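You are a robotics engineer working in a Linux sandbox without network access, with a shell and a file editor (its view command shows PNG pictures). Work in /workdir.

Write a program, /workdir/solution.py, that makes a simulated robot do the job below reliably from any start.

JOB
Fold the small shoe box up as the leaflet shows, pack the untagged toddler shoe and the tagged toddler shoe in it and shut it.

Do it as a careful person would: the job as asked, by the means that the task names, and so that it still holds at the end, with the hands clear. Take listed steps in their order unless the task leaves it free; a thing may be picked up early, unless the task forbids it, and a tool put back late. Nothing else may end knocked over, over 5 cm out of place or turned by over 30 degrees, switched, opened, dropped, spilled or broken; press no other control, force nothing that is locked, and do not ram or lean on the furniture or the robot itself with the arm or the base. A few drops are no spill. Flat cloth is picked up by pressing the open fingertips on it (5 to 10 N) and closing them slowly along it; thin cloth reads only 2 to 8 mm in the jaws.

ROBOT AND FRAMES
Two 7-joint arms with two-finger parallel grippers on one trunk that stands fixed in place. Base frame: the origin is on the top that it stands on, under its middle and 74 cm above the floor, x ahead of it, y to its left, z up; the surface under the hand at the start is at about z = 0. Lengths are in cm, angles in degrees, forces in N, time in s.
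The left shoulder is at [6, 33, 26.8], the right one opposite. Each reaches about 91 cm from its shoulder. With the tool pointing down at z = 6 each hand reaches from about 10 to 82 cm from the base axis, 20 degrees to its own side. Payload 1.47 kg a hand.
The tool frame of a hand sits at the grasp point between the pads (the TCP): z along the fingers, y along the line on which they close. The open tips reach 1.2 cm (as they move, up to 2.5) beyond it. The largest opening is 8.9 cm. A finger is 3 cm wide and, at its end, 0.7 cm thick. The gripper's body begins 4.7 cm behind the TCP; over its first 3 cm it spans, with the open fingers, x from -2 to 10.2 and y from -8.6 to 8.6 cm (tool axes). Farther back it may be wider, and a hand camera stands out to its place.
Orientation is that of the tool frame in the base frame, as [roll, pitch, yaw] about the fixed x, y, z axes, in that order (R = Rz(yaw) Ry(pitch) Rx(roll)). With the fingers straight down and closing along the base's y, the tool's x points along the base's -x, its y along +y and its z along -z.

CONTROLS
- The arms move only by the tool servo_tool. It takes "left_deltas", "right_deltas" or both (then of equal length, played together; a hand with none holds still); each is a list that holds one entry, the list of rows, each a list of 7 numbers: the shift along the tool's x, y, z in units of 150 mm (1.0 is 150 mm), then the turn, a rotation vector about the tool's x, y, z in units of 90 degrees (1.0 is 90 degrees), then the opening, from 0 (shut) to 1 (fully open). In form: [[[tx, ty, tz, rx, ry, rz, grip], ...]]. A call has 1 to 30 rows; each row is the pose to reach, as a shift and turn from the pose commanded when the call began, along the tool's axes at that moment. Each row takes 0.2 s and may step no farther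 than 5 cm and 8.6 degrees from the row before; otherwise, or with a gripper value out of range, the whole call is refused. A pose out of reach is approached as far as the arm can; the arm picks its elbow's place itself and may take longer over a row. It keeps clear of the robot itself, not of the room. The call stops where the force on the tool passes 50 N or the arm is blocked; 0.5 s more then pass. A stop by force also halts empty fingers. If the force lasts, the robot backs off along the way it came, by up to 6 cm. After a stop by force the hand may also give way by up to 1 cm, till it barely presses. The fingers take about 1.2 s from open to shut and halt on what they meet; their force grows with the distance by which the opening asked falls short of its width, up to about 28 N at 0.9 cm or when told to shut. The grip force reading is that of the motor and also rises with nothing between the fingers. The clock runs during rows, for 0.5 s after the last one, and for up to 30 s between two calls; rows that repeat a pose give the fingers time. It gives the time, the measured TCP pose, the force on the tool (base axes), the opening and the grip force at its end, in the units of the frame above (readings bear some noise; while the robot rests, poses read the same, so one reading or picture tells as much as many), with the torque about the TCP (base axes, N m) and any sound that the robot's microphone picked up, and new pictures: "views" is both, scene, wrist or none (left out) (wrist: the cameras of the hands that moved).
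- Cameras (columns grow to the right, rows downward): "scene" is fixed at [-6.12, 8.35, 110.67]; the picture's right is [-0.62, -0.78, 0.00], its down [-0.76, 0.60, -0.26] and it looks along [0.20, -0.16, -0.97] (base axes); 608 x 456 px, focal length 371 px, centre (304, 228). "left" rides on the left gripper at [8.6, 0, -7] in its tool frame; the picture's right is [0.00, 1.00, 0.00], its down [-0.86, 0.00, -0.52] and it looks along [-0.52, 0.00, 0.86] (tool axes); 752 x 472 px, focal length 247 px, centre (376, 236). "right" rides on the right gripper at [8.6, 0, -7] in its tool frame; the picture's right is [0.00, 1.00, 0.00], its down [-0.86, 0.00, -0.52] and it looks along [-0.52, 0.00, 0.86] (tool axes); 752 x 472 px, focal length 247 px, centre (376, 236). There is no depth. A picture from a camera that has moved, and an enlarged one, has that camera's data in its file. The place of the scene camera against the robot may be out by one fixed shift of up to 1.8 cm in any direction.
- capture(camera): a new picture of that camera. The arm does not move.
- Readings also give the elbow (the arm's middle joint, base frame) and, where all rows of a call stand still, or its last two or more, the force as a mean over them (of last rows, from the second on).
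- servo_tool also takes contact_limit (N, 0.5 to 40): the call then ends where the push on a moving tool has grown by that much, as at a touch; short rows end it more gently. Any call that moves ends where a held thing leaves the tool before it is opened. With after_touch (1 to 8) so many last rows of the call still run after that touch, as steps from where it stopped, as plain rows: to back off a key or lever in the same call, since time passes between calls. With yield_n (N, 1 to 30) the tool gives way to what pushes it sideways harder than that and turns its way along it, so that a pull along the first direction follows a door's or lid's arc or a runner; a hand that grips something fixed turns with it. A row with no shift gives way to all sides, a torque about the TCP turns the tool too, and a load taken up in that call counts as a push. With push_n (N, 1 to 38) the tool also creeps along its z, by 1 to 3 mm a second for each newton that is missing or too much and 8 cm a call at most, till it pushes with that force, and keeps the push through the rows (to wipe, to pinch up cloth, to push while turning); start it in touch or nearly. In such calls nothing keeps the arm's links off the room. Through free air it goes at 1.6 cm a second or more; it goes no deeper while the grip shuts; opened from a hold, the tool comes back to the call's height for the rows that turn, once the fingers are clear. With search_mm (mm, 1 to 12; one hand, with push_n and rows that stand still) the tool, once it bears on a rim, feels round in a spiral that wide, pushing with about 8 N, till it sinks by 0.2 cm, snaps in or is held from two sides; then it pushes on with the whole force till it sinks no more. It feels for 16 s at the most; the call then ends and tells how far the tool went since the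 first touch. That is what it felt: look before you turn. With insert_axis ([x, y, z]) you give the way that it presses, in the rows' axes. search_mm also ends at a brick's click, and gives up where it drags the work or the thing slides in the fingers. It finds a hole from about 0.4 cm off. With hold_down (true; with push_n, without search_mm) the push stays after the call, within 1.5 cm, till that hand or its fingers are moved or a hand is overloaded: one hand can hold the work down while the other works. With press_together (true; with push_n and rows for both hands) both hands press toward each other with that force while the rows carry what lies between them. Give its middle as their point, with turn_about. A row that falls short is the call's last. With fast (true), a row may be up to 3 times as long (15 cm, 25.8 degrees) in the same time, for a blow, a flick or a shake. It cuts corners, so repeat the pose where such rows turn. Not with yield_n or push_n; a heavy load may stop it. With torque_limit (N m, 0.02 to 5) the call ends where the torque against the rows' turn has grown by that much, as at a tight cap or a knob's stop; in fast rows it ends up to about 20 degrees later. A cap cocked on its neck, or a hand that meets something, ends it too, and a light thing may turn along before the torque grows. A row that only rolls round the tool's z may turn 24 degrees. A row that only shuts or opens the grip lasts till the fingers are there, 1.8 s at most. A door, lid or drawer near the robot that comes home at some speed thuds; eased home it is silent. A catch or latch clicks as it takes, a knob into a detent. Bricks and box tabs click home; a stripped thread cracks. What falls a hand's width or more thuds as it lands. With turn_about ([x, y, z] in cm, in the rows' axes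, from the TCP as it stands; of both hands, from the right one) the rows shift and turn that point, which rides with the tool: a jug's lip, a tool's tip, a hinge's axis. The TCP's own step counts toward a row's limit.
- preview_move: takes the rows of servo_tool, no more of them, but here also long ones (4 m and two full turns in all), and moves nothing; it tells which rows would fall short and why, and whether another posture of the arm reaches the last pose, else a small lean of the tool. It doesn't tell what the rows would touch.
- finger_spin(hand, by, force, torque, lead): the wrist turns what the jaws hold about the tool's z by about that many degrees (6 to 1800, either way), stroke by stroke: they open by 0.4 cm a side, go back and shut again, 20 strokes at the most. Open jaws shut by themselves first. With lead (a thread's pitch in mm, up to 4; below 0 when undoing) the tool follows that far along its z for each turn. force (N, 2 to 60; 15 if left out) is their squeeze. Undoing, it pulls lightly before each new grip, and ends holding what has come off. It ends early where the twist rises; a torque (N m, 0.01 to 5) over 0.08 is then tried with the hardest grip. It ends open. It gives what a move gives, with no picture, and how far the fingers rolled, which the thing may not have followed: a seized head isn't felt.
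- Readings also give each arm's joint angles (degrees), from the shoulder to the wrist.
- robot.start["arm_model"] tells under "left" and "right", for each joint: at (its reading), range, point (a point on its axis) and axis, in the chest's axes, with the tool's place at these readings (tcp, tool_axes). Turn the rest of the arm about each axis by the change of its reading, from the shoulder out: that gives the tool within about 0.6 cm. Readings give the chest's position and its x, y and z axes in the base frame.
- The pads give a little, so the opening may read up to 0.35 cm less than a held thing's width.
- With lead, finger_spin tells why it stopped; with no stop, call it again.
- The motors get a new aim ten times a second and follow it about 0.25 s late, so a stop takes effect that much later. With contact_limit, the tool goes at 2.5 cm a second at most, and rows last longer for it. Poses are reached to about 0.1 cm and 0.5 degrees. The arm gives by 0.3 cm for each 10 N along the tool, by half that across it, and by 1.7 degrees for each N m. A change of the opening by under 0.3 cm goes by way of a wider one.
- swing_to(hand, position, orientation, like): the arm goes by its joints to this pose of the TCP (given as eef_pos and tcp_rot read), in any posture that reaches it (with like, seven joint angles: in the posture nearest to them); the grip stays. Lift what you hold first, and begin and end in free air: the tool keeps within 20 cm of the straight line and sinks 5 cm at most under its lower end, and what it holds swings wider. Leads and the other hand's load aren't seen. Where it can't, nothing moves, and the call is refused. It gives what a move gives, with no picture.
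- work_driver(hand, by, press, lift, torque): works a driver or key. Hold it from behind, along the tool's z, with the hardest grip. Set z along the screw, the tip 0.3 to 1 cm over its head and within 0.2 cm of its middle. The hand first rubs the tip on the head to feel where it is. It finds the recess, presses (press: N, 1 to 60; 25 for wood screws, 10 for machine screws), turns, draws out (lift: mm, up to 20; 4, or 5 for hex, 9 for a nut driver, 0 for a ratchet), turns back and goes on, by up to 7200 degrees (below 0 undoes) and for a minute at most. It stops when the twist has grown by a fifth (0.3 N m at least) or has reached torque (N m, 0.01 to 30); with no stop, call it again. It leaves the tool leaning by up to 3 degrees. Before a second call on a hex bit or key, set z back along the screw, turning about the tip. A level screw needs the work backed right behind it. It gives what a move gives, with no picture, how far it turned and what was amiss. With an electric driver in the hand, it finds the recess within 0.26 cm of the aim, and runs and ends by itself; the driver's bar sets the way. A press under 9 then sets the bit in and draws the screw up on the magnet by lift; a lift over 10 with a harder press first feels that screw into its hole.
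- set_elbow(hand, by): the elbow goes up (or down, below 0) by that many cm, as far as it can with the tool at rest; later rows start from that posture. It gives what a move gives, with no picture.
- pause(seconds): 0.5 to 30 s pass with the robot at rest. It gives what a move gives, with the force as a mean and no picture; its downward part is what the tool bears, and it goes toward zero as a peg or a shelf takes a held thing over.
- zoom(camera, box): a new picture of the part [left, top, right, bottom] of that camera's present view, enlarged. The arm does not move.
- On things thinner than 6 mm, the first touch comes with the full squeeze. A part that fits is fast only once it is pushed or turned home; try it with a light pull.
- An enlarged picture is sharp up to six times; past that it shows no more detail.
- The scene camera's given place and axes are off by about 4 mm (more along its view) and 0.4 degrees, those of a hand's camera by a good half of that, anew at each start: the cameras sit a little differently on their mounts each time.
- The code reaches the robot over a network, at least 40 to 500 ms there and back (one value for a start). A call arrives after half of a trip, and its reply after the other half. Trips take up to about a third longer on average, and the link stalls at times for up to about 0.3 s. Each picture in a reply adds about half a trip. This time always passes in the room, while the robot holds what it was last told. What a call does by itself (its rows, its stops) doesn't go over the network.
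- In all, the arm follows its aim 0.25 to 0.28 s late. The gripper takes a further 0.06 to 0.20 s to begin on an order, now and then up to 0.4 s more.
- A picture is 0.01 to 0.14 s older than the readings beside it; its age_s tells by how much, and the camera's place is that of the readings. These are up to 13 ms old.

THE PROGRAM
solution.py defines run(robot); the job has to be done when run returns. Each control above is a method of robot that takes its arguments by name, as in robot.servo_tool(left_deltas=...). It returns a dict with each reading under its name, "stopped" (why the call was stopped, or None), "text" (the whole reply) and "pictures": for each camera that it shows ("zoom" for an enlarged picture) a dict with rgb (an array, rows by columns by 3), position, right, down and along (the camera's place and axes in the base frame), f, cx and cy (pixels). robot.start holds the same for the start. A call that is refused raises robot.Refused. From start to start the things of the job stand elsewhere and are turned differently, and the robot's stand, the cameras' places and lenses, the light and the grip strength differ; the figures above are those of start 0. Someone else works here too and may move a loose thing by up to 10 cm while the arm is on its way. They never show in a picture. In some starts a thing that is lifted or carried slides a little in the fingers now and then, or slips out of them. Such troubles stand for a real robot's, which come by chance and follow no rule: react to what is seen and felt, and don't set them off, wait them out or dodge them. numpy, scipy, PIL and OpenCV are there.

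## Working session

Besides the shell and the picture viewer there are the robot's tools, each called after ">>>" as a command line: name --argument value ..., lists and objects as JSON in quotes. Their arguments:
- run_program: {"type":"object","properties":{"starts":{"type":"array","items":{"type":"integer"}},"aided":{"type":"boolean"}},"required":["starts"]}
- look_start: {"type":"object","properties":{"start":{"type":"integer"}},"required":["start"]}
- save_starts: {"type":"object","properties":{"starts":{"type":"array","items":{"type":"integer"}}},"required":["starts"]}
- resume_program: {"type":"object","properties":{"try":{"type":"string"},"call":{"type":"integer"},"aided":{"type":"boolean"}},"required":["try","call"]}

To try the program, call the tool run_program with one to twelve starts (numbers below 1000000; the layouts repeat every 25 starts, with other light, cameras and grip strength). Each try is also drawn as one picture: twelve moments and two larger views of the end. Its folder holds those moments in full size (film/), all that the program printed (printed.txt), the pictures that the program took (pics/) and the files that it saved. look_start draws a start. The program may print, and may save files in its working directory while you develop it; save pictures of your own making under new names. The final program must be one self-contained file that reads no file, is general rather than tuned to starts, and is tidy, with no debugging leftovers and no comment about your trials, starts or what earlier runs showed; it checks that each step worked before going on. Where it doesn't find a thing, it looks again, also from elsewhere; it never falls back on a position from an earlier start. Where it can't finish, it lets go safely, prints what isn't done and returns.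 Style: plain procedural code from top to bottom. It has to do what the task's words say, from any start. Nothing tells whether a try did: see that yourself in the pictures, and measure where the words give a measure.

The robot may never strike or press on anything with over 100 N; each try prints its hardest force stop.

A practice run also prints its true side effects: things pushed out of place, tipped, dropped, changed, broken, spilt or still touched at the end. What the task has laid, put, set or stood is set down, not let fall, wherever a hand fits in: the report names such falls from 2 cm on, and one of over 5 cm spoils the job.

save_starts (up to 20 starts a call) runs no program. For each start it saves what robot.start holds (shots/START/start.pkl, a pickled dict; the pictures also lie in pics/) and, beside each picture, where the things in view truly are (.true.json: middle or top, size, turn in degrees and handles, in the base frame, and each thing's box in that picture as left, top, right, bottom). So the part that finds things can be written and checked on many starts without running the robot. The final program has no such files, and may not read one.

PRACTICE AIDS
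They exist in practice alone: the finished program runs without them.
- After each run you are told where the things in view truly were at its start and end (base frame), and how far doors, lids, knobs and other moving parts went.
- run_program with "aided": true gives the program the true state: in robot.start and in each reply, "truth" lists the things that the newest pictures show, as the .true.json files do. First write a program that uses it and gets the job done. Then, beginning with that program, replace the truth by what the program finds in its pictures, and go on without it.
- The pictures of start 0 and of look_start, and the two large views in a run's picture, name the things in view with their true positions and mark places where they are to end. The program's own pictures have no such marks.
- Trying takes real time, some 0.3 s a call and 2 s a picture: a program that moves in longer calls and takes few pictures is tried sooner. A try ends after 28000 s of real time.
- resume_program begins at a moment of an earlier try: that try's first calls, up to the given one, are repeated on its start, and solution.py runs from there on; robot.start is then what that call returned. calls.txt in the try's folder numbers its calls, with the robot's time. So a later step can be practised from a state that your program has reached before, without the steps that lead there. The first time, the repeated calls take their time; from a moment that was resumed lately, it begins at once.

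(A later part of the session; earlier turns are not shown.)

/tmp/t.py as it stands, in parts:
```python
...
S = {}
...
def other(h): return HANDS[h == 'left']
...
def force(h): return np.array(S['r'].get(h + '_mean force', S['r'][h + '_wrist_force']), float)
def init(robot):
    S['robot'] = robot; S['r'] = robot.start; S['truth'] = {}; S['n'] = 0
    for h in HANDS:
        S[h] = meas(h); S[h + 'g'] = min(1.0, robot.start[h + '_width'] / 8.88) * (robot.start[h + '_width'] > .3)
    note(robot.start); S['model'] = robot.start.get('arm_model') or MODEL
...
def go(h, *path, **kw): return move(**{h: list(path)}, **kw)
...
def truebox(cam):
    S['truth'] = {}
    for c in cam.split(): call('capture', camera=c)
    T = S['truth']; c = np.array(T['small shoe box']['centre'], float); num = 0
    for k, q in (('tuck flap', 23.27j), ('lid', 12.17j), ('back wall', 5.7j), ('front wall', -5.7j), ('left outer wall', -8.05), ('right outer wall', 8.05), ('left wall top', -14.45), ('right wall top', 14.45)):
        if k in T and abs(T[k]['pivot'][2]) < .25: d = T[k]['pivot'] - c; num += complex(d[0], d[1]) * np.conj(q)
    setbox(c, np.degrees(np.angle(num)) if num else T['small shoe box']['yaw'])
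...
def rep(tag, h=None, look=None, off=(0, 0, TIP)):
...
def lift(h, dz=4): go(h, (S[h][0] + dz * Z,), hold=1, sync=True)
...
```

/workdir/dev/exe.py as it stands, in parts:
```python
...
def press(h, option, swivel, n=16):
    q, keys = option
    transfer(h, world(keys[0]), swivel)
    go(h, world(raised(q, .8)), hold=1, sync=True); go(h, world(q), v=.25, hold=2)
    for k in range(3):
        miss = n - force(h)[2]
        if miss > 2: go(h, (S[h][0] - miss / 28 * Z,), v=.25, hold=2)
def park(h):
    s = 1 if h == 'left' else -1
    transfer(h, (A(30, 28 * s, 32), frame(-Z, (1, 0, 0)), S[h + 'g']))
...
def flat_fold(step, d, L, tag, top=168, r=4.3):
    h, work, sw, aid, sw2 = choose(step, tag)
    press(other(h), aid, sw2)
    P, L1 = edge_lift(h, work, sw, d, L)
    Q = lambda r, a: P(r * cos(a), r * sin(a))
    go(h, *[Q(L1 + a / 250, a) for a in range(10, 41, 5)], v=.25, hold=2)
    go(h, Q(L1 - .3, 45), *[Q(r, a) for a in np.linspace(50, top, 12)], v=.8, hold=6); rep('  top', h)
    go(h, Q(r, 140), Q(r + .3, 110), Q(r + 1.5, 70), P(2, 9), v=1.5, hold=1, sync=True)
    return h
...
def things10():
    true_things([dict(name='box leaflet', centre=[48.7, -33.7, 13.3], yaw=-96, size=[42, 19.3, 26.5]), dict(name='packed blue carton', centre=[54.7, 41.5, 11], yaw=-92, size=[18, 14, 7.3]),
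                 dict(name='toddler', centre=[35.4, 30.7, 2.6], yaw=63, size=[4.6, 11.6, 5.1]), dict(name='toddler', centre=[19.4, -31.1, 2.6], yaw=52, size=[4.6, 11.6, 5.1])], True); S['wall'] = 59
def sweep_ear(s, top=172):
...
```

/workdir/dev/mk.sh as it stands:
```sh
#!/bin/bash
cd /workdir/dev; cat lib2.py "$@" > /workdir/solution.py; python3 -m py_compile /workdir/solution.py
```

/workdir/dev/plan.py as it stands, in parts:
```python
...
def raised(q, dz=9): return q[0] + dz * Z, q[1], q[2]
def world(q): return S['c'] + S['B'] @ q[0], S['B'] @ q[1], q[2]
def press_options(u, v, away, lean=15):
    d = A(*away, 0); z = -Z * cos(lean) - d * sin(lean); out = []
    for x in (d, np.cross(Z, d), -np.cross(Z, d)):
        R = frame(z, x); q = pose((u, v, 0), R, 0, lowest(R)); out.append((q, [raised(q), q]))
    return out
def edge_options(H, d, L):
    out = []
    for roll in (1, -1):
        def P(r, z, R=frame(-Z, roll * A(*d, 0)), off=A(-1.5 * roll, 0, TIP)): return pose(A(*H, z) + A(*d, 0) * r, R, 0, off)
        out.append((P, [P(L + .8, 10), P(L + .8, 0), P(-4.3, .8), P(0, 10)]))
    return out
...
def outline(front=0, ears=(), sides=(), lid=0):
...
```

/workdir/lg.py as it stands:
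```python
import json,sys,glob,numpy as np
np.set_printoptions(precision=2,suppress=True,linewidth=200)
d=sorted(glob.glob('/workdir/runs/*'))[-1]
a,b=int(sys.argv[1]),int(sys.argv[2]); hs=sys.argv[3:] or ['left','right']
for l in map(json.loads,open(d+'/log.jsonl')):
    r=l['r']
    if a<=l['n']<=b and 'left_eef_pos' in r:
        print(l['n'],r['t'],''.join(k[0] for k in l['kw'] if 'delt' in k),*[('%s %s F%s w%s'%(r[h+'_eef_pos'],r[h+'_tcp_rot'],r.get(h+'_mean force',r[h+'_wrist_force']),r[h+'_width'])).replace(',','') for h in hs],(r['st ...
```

>>> resume_program --try "023_start10" --call 46 --aided true

```text
start 10: the program ran to its end; ended at 153 s after 55 calls; force stops 0; side effects: none; picture: runs/024_start10/film.png
truly, at the start (base frame, cm): small shoe box middle [17.3, 7.3, 0.1], turned -100.0 degrees; untagged toddler shoe middle [35.4, 30.7, 2.6], turned 63.0 degrees; small shoe box inside top [17.7, 7.3, 0.2], turned -100.0 degrees; tagged toddler shoe middle [19.4, -31.1, 2.6], turned 52.0 degrees; small shoe box tuck flap middle [43.0, 2.8, 0.1], turned to -0.0 degrees (shut 90.0, open 0.0); small shoe box right lid wing middle [33.1, -5.3, 0.1], turned to 0.0 degrees (shut 90.0, open 0.0); small shoe box lid middle [34.7, 4.3, 0.1], turned to -0.0 degrees (shut 90.0, open 0.0); box leaflet middle [48.7, -33.7, 13.3], turned -96.0 degrees; small shoe box right back ear middle [24.1, -4.4, 0.1], turned to 0.0 degrees (shut 90.0, open 0.0); small shoe box left lid wing middle [36.5, 13.7, 0.1], turned to 0.0 degrees (shut 90.0, open 0.0); packed blue carton middle [54.7, 41.5, 11.0], turned -92.0 degrees; small shoe box back wall middle [26.1, 5.8, 0.1], turned to -0.0 degrees (shut 90.0, open 0.0); small shoe box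 left back ear middle [27.7, 16.0, 0.1], turned to 0.0 degrees (shut 90.0, open 0.0); packed blue carton middle [54.5, 42.0, 3.7], turned -87.0 degrees; small shoe box left inner wall middle [20.5, 25.2, 0.1], turned to 0.0 degrees (shut 90.0, open 0.0); small shoe box right outer wall middle [15.3, -3.8, 0.1], turned to -0.0 degrees (shut 90.0, open 0.0)
truly, at the end (base frame, cm): small shoe box middle [24.4, 8.1, 0.1], turned -98.0 degrees; untagged toddler shoe middle [35.4, 30.7, 2.6], turned 63.0 degrees; small shoe box inside top [24.8, 8.1, 0.2], turned -98.0 degrees; tagged toddler shoe middle [19.4, -31.1, 2.6], turned 52.0 degrees; small shoe box back wall middle [33.3, 6.9, 0.1], turned to -0.0 degrees (shut 90.0, open 0.0); small shoe box right outer wall middle [23.0, -3.1, 0.1], turned to 0.0 degrees (shut 90.0, open 0.0); small shoe box right front ear middle [14.5, -1.0, 0.8], turned to 0.1 degrees (shut 90.0, open 0.0); small shoe box right wall top middle [22.5, -6.5, 0.1], turned to 0.0 degrees (shut 90.0, open 0.0); small shoe box lid middle [42.0, 5.8, 0.1], turned to 0.1 degrees (shut 90.0, open 0.0); small shoe box right back ear middle [31.8, -3.3, 0.1], turned to 0.3 degrees (shut 90.0, open 0.0); small shoe box left back ear middle [34.5, 17.2, 0.1], turned to 0.4 degrees (shut 90.0, open 0.0); small shoe box right inner wall middle [22.1, -9.8, 0.1], turned to 0.0 degrees (shut 90.0, open 0.0); small shoe box front wall middle [15.7, 9.3, 0.8], turned to 12.9 degrees (shut 90.0, open 0.0); small shoe box right lid wing middle [40.8, -3.8, 0.1], turned to 0.5 degrees (shut 90.0, open 0.0); small shoe box left lid wing middle [43.4, 15.4, 0.1], turned to 0.8 degrees (shut 90.0, open 0.0); small shoe box left outer wall middle [25.9, 19.3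, 0.1], turned to 0.0 degrees (shut 90.0, open 0.0)
truly, parts that move: small shoe box tuck flap turns from 90 (shut) to 0 (open) degrees: -0 at the start, -0 to 0.1 on the way, 0.1 at the end; small shoe box right lid wing turns from 90 (shut) to 0 (open) degrees: 0 at the start, 0 to 0.5 on the way, 0.5 at the end; small shoe box lid turns from 90 (shut) to 0 (open) degrees: -0 at the start, -0 to 0.1 on the way, 0.1 at the end; small shoe box right back ear turns from 90 (shut) to 0 (open) degrees: 0 at the start, 0 to 0.3 on the way, 0.3 at the end; small shoe box left lid wing turns from 90 (shut) to 0 (open) degrees: 0 at the start, 0 to 0.9 on the way, 0.8 at the end; small shoe box back wall turns from 90 (shut) to 0 (open) degrees: -0 at the start, -0.1 to 1.4 on the way, -0 at the end; small shoe box left back ear turns from 90 (shut) to 0 (open) degrees: 0 at the start, 0 to 0.4 on the way, 0.4 at the end; small shoe box left inner wall turns from 90 (shut) to 0 (open) degrees: 0 at the start, 0 to 0 on the way, 0 at the end
[23.6  8.3  0. ] -96.93787186895133
   transfer right room 3.0 0 8 [ 12. -42.  -0. 124.  -0.  98.  12.]
front margin 1.5 [ 1  1 30  0  0]
   transfer left room 2.9 8 0 [ 36.  -2.   0. 137.   8.  58.  23.]
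   transfer right room 1.6 24 24 [174. -19. -75.  97. -19.  88. 107.]
   catch r=5.80 f=3.7 [ 0.22  0.53 10.59]
 21  top p[-3.32 -3.15 1.3 ] F[ 0.3 -7.6 7.7] w0.00
 22 front p[-3.05 -9.04 9.08] F[ 0.6 0.2 -0.4] w0.00 box[24.5, 8.1, 0.1] -97.0 t0 fw=13
   transfer left room 4.0 0 0 [ 12. -47.  -0. 140.   0.  87.  12.]
   transfer right room 4.1 16 8 [ 12. -42.  -0. 124.  -0.  98.  12.]
ear margin 1.3 [1 0 0 0 0]
   transfer left room 9.5 0 0 [ 39.   2.  -0. 132.   9.  59.  26.]
   transfer right room 2.2 0 0 [ 75. -20.  -0. 154.  -0.  46.  83.]
 43  90 p[ 8.91 -1.5  1.79] F[ 0.3 0.7 -0.1] w0.00 box[24.5, 8.1, 0.1] -98.0 t0 fw=13
 46  top p[ 4.24 -3.29 1.82] F[ 0.1 0.2 -0.2] w0.00 box[24.5, 8.1, 0.1] -98.0 t0 fw=13
 49  rest p[ 8.47 -1.4 10.68] F[ 0.3 0.3 -0.3] w0.00 box[24.5, 8.1, 0.1] -98.0 t0 fw=13
 52 end p[ 8.47 -1.41 10.66] F[ 0.8 -0.3 -1.1] w0.00 box[24.4, 8.1, 0.1] -98.0 t0 fw=13
```

```bash
cd /workdir; python3 lg.py 10 22
```

```text
10 79.2 l [33.51 10.14 3.52] [179.9 15.1 -6.6] F[-0.8 -0.4 1.1] w0.0 [29.99 -28.1 32.03] [-180.0 0.0 0.0] F[0.0 0.0 -0.4] w0.0 
11 81.1 l [33.58 10.08 2.93] [-179.7 15.3 -7.1] F[-0.67 0.4 3.31] w0.0 [29.99 -28.1 32.03] [-180.0 0.0 0.0] F[-0.5 -0.16 0.0] w0.0 
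12 82.5 l [33.64 10.04 2.88] [-179.7 15.3 -7.1] F[-4.98 3.13 14.48] w0.0 [29.99 -28.1 32.04] [-180.0 0.0 0.0] F[0.45 -0.11 0.25] w0.0 
13 85.0 r [33.65 10.04 2.88] [-179.7 15.3 -7.2] F[-4.8 1.9 13.8] w0.0 [29.93 -28.09 55.93] [179.9 0.1 0.0] F[0.0 -0.3 0.5] w0.0 
14 88.9  [33.65 10.03 2.88] [-179.8 15.0 -7.2] F[-4.2 2.8 13.7] w0.0 [9.82 12.98 36.41] [179.8 -0.1 -7.2] F[1.6 0.2 0.0] w0.0 
15 91.0 r [33.66 10.03 2.88] [-179.8 15.0 -7.2] F[-4.3 1.2 13.6] w0.0 [9.5 13.04 12.31] [180.0 0.1 -7.1] F[-0.5 0.2 0.9] w0.0 
16 92.4 r [33.66 10.03 2.88] [-179.8 15.0 -7.2] F[-4.5 1.7 13.9] w0.0 [9.88 13.03 2.93] [-180.0 0.1 -6.6] F[0.0 0.1 0.2] w0.0 
17 93.6 r [33.66 10.03 2.88] [-179.8 15.0 -7.2] F[-4.2 1.3 13.5] w0.0 [10.07 13.03 2.7] [-179.7 -0.3 -7.1] F[0.3 0.0 0.3] w0.0 
18 97.7 r [33.89 9.98 2.89] [180.0 14.6 -7.2] F[0.22 0.53 10.59] w0.0 [10.89 12.9 3.01] [179.9 0.4 -6.9] F[-3.73 0.36 -0.04] w0.0 
19 102.9 r [34.1 9.94 2.88] [-180.0 14.3 -7.1] F[4.02 -0.35 8.63] w0.0 [12.27 12.74 6.41] [180.0 0.4 -6.9] F[-4.23 0.68 0.95] w0.0 
20 109.6 r [34.1 9.96 2.88] [179.9 15.4 -7.1] F[5.17 -0.64 7.96] w0.0 [20.78 11.97 3.73] [-179.7 -2.2 -6.8] F[-7.4 0.27 7.9] w0.0 
21 110.4 r [34.1 9.96 2.88] [179.9 15.4 -7.1] F[5.28 -0.86 8.06] w0.0 [20.78 11.97 3.73] [-179.7 -2.2 -6.8] F[-7.57 0.6 7.73] w0.0 
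22 113.2 r [34.05 9.96 2.88] [180.0 14.4 -7.1] F[3.2 0.3 9.4] w0.0 [15.0 12.41 11.51] [-179.9 0.2 -6.9] F[0.1 -0.6 -0.4] w0.0 
```

View /workdir/runs/024_start10/film.png

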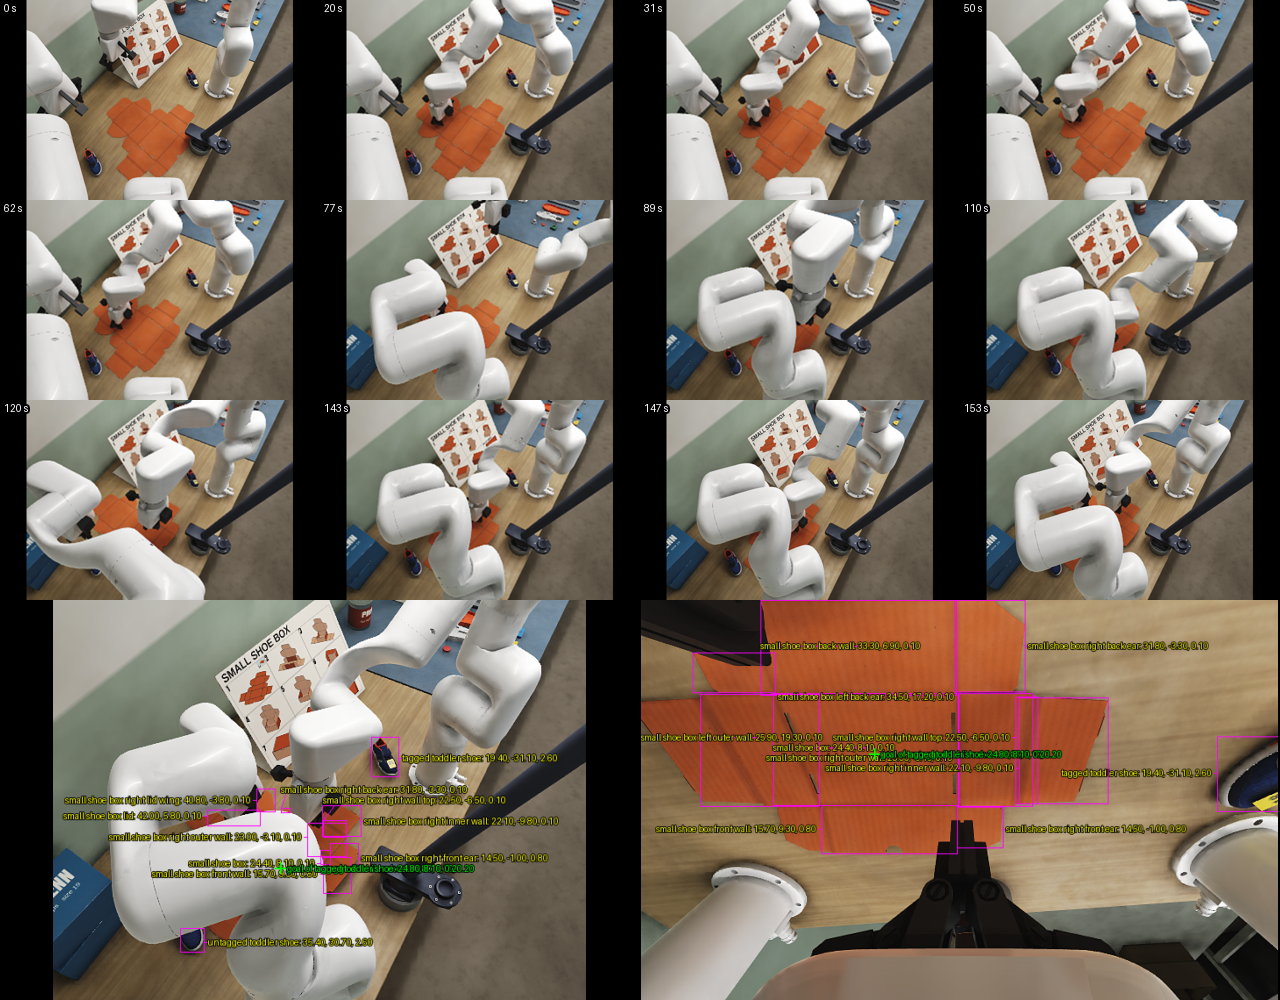

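```bash
cd /workdir/dev; python3 - <<'E'
import re
s=open('exe.py').read()
s=s.replace('''    go(h, world(raised(q, .8)), hold=1, sync=True); go(h, world(q), v=.25, hold=2)
    for k in range(3):
        miss = n - force(h)[2]
        if miss > 2: go(h, (S[h][0] - miss / 28 * Z,), v=.25, hold=2)
''','''    go(h, world(raised(q, .8)), hold=1, sync=True); go(h, world(raised(q, .1)), v=.25)
    go(h, (None,), hold=7, push_n=n, hold_down=True)
''').replace('n=16','n=22')
s=s.replace('''    go(h, Q(L1 - .3, 45), *[Q(r, a) for a in np.linspace(50, top, 12)], v=.8, hold=6); rep('  top', h)
''','''    rep('  40', h); print(force(other(h)))
    go(h, P(L + .8, .7 * L), P(L + .8, .3), P(L + .4, .15), v=1.5, hold=1); rep('  released', h, 'scene ' + h)
    go(h, P(L - .4, .15), P(.92 * L - .45, .17 * L), P(.86 * L - .3, .3 * L), v=.25, hold=1); rep('  30', h)
    go(h, *[Q(r, a) for a in np.linspace(42, top, 13)], v=.8, hold=6); rep('  top', h)
''')
open('exe.py','w').write(s)
s=open('plan.py').read()
s=s.replace('skip=10','skip=3')
open('plan.py','w').write(s)
E
cat > e15.py <<'E'
def run(robot):
    init(robot); things10(); truebox('scene right'); print(S['c'],S['yaw']); S['card']=outline()
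    go('right',(S['right'][0]+10*Z,None,0)); park('right')
    h=flat_fold((outline(), edge_options((-3, -5.7), (0, -1), 6.3), press_options(-3, 16, (0, 1))),(0,-1),6.3,'front'); rep('front',h,'scene left right')
    lift(other(h),10); S['card']=outline(1); park(other(h)); park(h); truebox('scene left right')
    h=sweep_ear(1); lift(other(h),10); rep('end',h,'scene left right')
E
./mk.sh plan.py exe.py e15.py
```

```text
(no output)
```

>>> resume_program --try "023_start10" --call 46 --aided true

```text
start 10: the program ran to its end; ended at 146 s after 58 calls; force stops 0; side effects: none; picture: runs/025_start10/film.png
truly, at the start (base frame, cm): small shoe box middle [17.3, 7.3, 0.1], turned -100.0 degrees; untagged toddler shoe middle [35.4, 30.7, 2.6], turned 63.0 degrees; small shoe box inside top [17.7, 7.3, 0.2], turned -100.0 degrees; tagged toddler shoe middle [19.4, -31.1, 2.6], turned 52.0 degrees; small shoe box tuck flap middle [43.0, 2.8, 0.1], turned to -0.0 degrees (shut 90.0, open 0.0); small shoe box right lid wing middle [33.1, -5.3, 0.1], turned to 0.0 degrees (shut 90.0, open 0.0); small shoe box lid middle [34.7, 4.3, 0.1], turned to -0.0 degrees (shut 90.0, open 0.0); box leaflet middle [48.7, -33.7, 13.3], turned -96.0 degrees; small shoe box right back ear middle [24.1, -4.4, 0.1], turned to 0.0 degrees (shut 90.0, open 0.0); small shoe box left lid wing middle [36.5, 13.7, 0.1], turned to 0.0 degrees (shut 90.0, open 0.0); packed blue carton middle [54.7, 41.5, 11.0], turned -92.0 degrees; small shoe box back wall middle [26.1, 5.8, 0.1], turned to -0.0 degrees (shut 90.0, open 0.0); small shoe box left back ear middle [27.7, 16.0, 0.1], turned to 0.0 degrees (shut 90.0, open 0.0); packed blue carton middle [54.5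, 42.0, 3.7], turned -87.0 degrees; small shoe box left inner wall middle [20.5, 25.2, 0.1], turned to 0.0 degrees (shut 90.0, open 0.0); small shoe box right outer wall middle [15.3, -3.8, 0.1], turned to -0.0 degrees (shut 90.0, open 0.0)
truly, at the end (base frame, cm): small shoe box middle [23.6, 8.2, 0.1], turned -97.0 degrees; untagged toddler shoe middle [35.4, 30.7, 2.6], turned 63.0 degrees; small shoe box inside top [24.0, 8.2, 0.2], turned -97.0 degrees; tagged toddler shoe middle [19.4, -31.1, 2.6], turned 52.0 degrees; small shoe box back wall middle [32.5, 7.1, 0.1], turned to -0.0 degrees (shut 90.0, open 0.0); small shoe box lid middle [41.2, 6.0, 0.1], turned to 0.0 degrees (shut 90.0, open 0.0); small shoe box right back ear middle [31.0, -3.1, 0.1], turned to 0.3 degrees (shut 90.0, open 0.0); small shoe box left back ear middle [33.6, 17.4, 0.1], turned to 0.4 degrees (shut 90.0, open 0.0); small shoe box right lid wing middle [40.1, -3.6, 0.1], turned to 0.5 degrees (shut 90.0, open 0.0); small shoe box left lid wing middle [42.5, 15.6, 0.1], turned to 0.9 degrees (shut 90.0, open 0.0); small shoe box front wall middle [17.5, 9.0, 3.2], turned to 81.9 degrees (shut 90.0, open 0.0); small shoe box right outer wall middle [22.2, -3.0, 0.1], turned to -0.0 degrees (shut 90.0, open 0.0); small shoe box left outer wall middle [25.0, 19.4, 0.1], turned to -0.0 degrees (shut 90.0, open 0.0); small shoe box right wall top middle [21.8, -6.4, 0.1], turned to 0.0 degrees (shut 90.0, open 0.0); small shoe box right front ear middle [15.8, -1.2, 3.1], turned to -10.1 degrees (shut 90.0, open 0.0); small shoe box left front ear middle [18.4, 19.3, 3.1], turned to -10.2 degrees (shut 90.0, open 0.0)
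truly, parts that move: small shoe box tuck flap turns from 90 (shut) to 0 (open) degrees: -0 at the start, -0 to 0.1 on the way, 0.1 at the end; small shoe box right lid wing turns from 90 (shut) to 0 (open) degrees: 0 at the start, 0 to 0.5 on the way, 0.5 at the end; small shoe box lid turns from 90 (shut) to 0 (open) degrees: -0 at the start, -0 to 0.5 on the way, 0 at the end; small shoe box right back ear turns from 90 (shut) to 0 (open) degrees: 0 at the start, 0 to 0.3 on the way, 0.3 at the end; small shoe box left lid wing turns from 90 (shut) to 0 (open) degrees: 0 at the start, 0 to 0.9 on the way, 0.9 at the end; small shoe box back wall turns from 90 (shut) to 0 (open) degrees: -0 at the start, -0.2 to 0.8 on the way, -0 at the end; small shoe box left back ear turns from 90 (shut) to 0 (open) degrees: 0 at the start, 0 to 0.4 on the way, 0.4 at the end; small shoe box left inner wall turns from 90 (shut) to 0 (open) degrees: 0 at the start, 0 to 0 on the way, 0 at the end
[23.6  8.3  0. ] -96.93787186895133
   transfer right room 3.0 0 8 [ 12. -42.  -0. 124.  -0.  98.  12.]
front margin 1.5 [ 1  1 30  0  0]
   transfer left room 2.9 8 0 [ 32.   7.  -0. 127.   7.  60.  21.]
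   transfer right room 1.7 0 8 [  0.  27.  94. 120. -30.  66. 115.]
   catch r=5.80 f=4.5 [-2.81  4.   23.38]
 18  40 p[ -2.98 -12.01  3.84] F[ 0.7 -5.2 1.5] w0.00
[-0.33  1.85 21.77]
 19  released p[ -3.14 -13.93  0.11] F[-0.1 0.2 0.2] w0.00 box[23.9, 8.2, 0.1] -97.0 t0 fw=14
 22  30 p[ -2.97 -12.52  1.87] F[ 0.8 -2.7 0.3] w0.00
 23  top p[-3.12 -3.32 1.82] F[ 9. -7.3 22.7] w0.00
 24 front p[-2.99 -9.22 8.99] F[-0.1 -0. -0.1] w0.00 box[24.0, 8.2, 0.1] -97.0 t0 fw=82 lfe=-10 rfe=-10
  ! 28 left  err 1.23 0.8 [38.67  9.43 11.65] [-0.1  0.5 -0.5] 
   transfer left room 7.2 0 0 [ 12. -47.  -0. 140.   0.  87.  12.]
   transfer right room 4.1 8 8 [ 12. -42.  -0. 124.  -0.  98.  12.]
ear margin 0.3 [0 0 0 0 0]
   transfer right room 3.6 0 8 [ 50.  10.   0. 109.  13.  70.  52.]
   transfer left room 1.3 24 24 [ 77. -23.   0. 116.   0.  87.  70.]
  ! 44 left  err 23.77 0.1 [13.62 -1.54 36.81] [-0.3  0.7 -0.6] oached as far as the arm can: row 1 (row 1: the arm would meet the other arm; short by 3.9 cm and 0.0 degrees)
  ! 45 left  err 32.77 0.1 [13.62 -1.54 36.81] [-0.4 -1.2 -0.5] oached as far as the arm can: row 1 (row 1: the arm would meet the other arm; short by 3.6 cm and 0.0 degrees)
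  ! 46 left  err 23.99 0.1 [13.62 -1.54 36.81] [-1.  -0.8  0.1] oached as far as the arm can: row 1 (row 1: the arm would meet the other arm; short by 0.8 cm and 0.0 degrees)
 46  90 p[10.92 -8.79 34.38] F[ 0.9 -0.9 0.1] w0.02 box[23.7, 8.3, 0.1] -97.0 t0 fw=82
  ! 49 left  err 23.49 0.1 [13.62 -1.54 36.81] [0.2 0.6 0. ] oached as far as the arm can: row 1 (row 1: the arm would meet the other arm; short by 0.7 cm and 0.0 degrees)
 49  top p[10.92 -8.79 34.38] F[-0.6 0.1 0. ] w0.02 box[23.7, 8.3, 0.1] -97.0 t0 fw=82
  ! 52 left  err 27.48 0.1 [13.62 -1.54 36.81] [0.3 0.5 0.5] oached as far as the arm can: row 1 (row 1: the arm would meet the other arm; short by 1.6 cm and 0.0 degrees)
 52  rest p[10.92 -8.79 34.38] F[-0.5 0.2 0.5] w0.02 box[23.7, 8.3, 0.1] -97.0 t0 fw=82
  ! 55 right  err 1.22 0.6 [33.13  6.94 11.68] [ 0.2 -0.1 -0.3] 
 55 end p[10.92 -8.79 34.38] F[-0.6 0.4 -0.5] w0.02 box[23.6, 8.2, 0.1] -97.0 t0 fw=82 lfe=-10 rfe=-10
```

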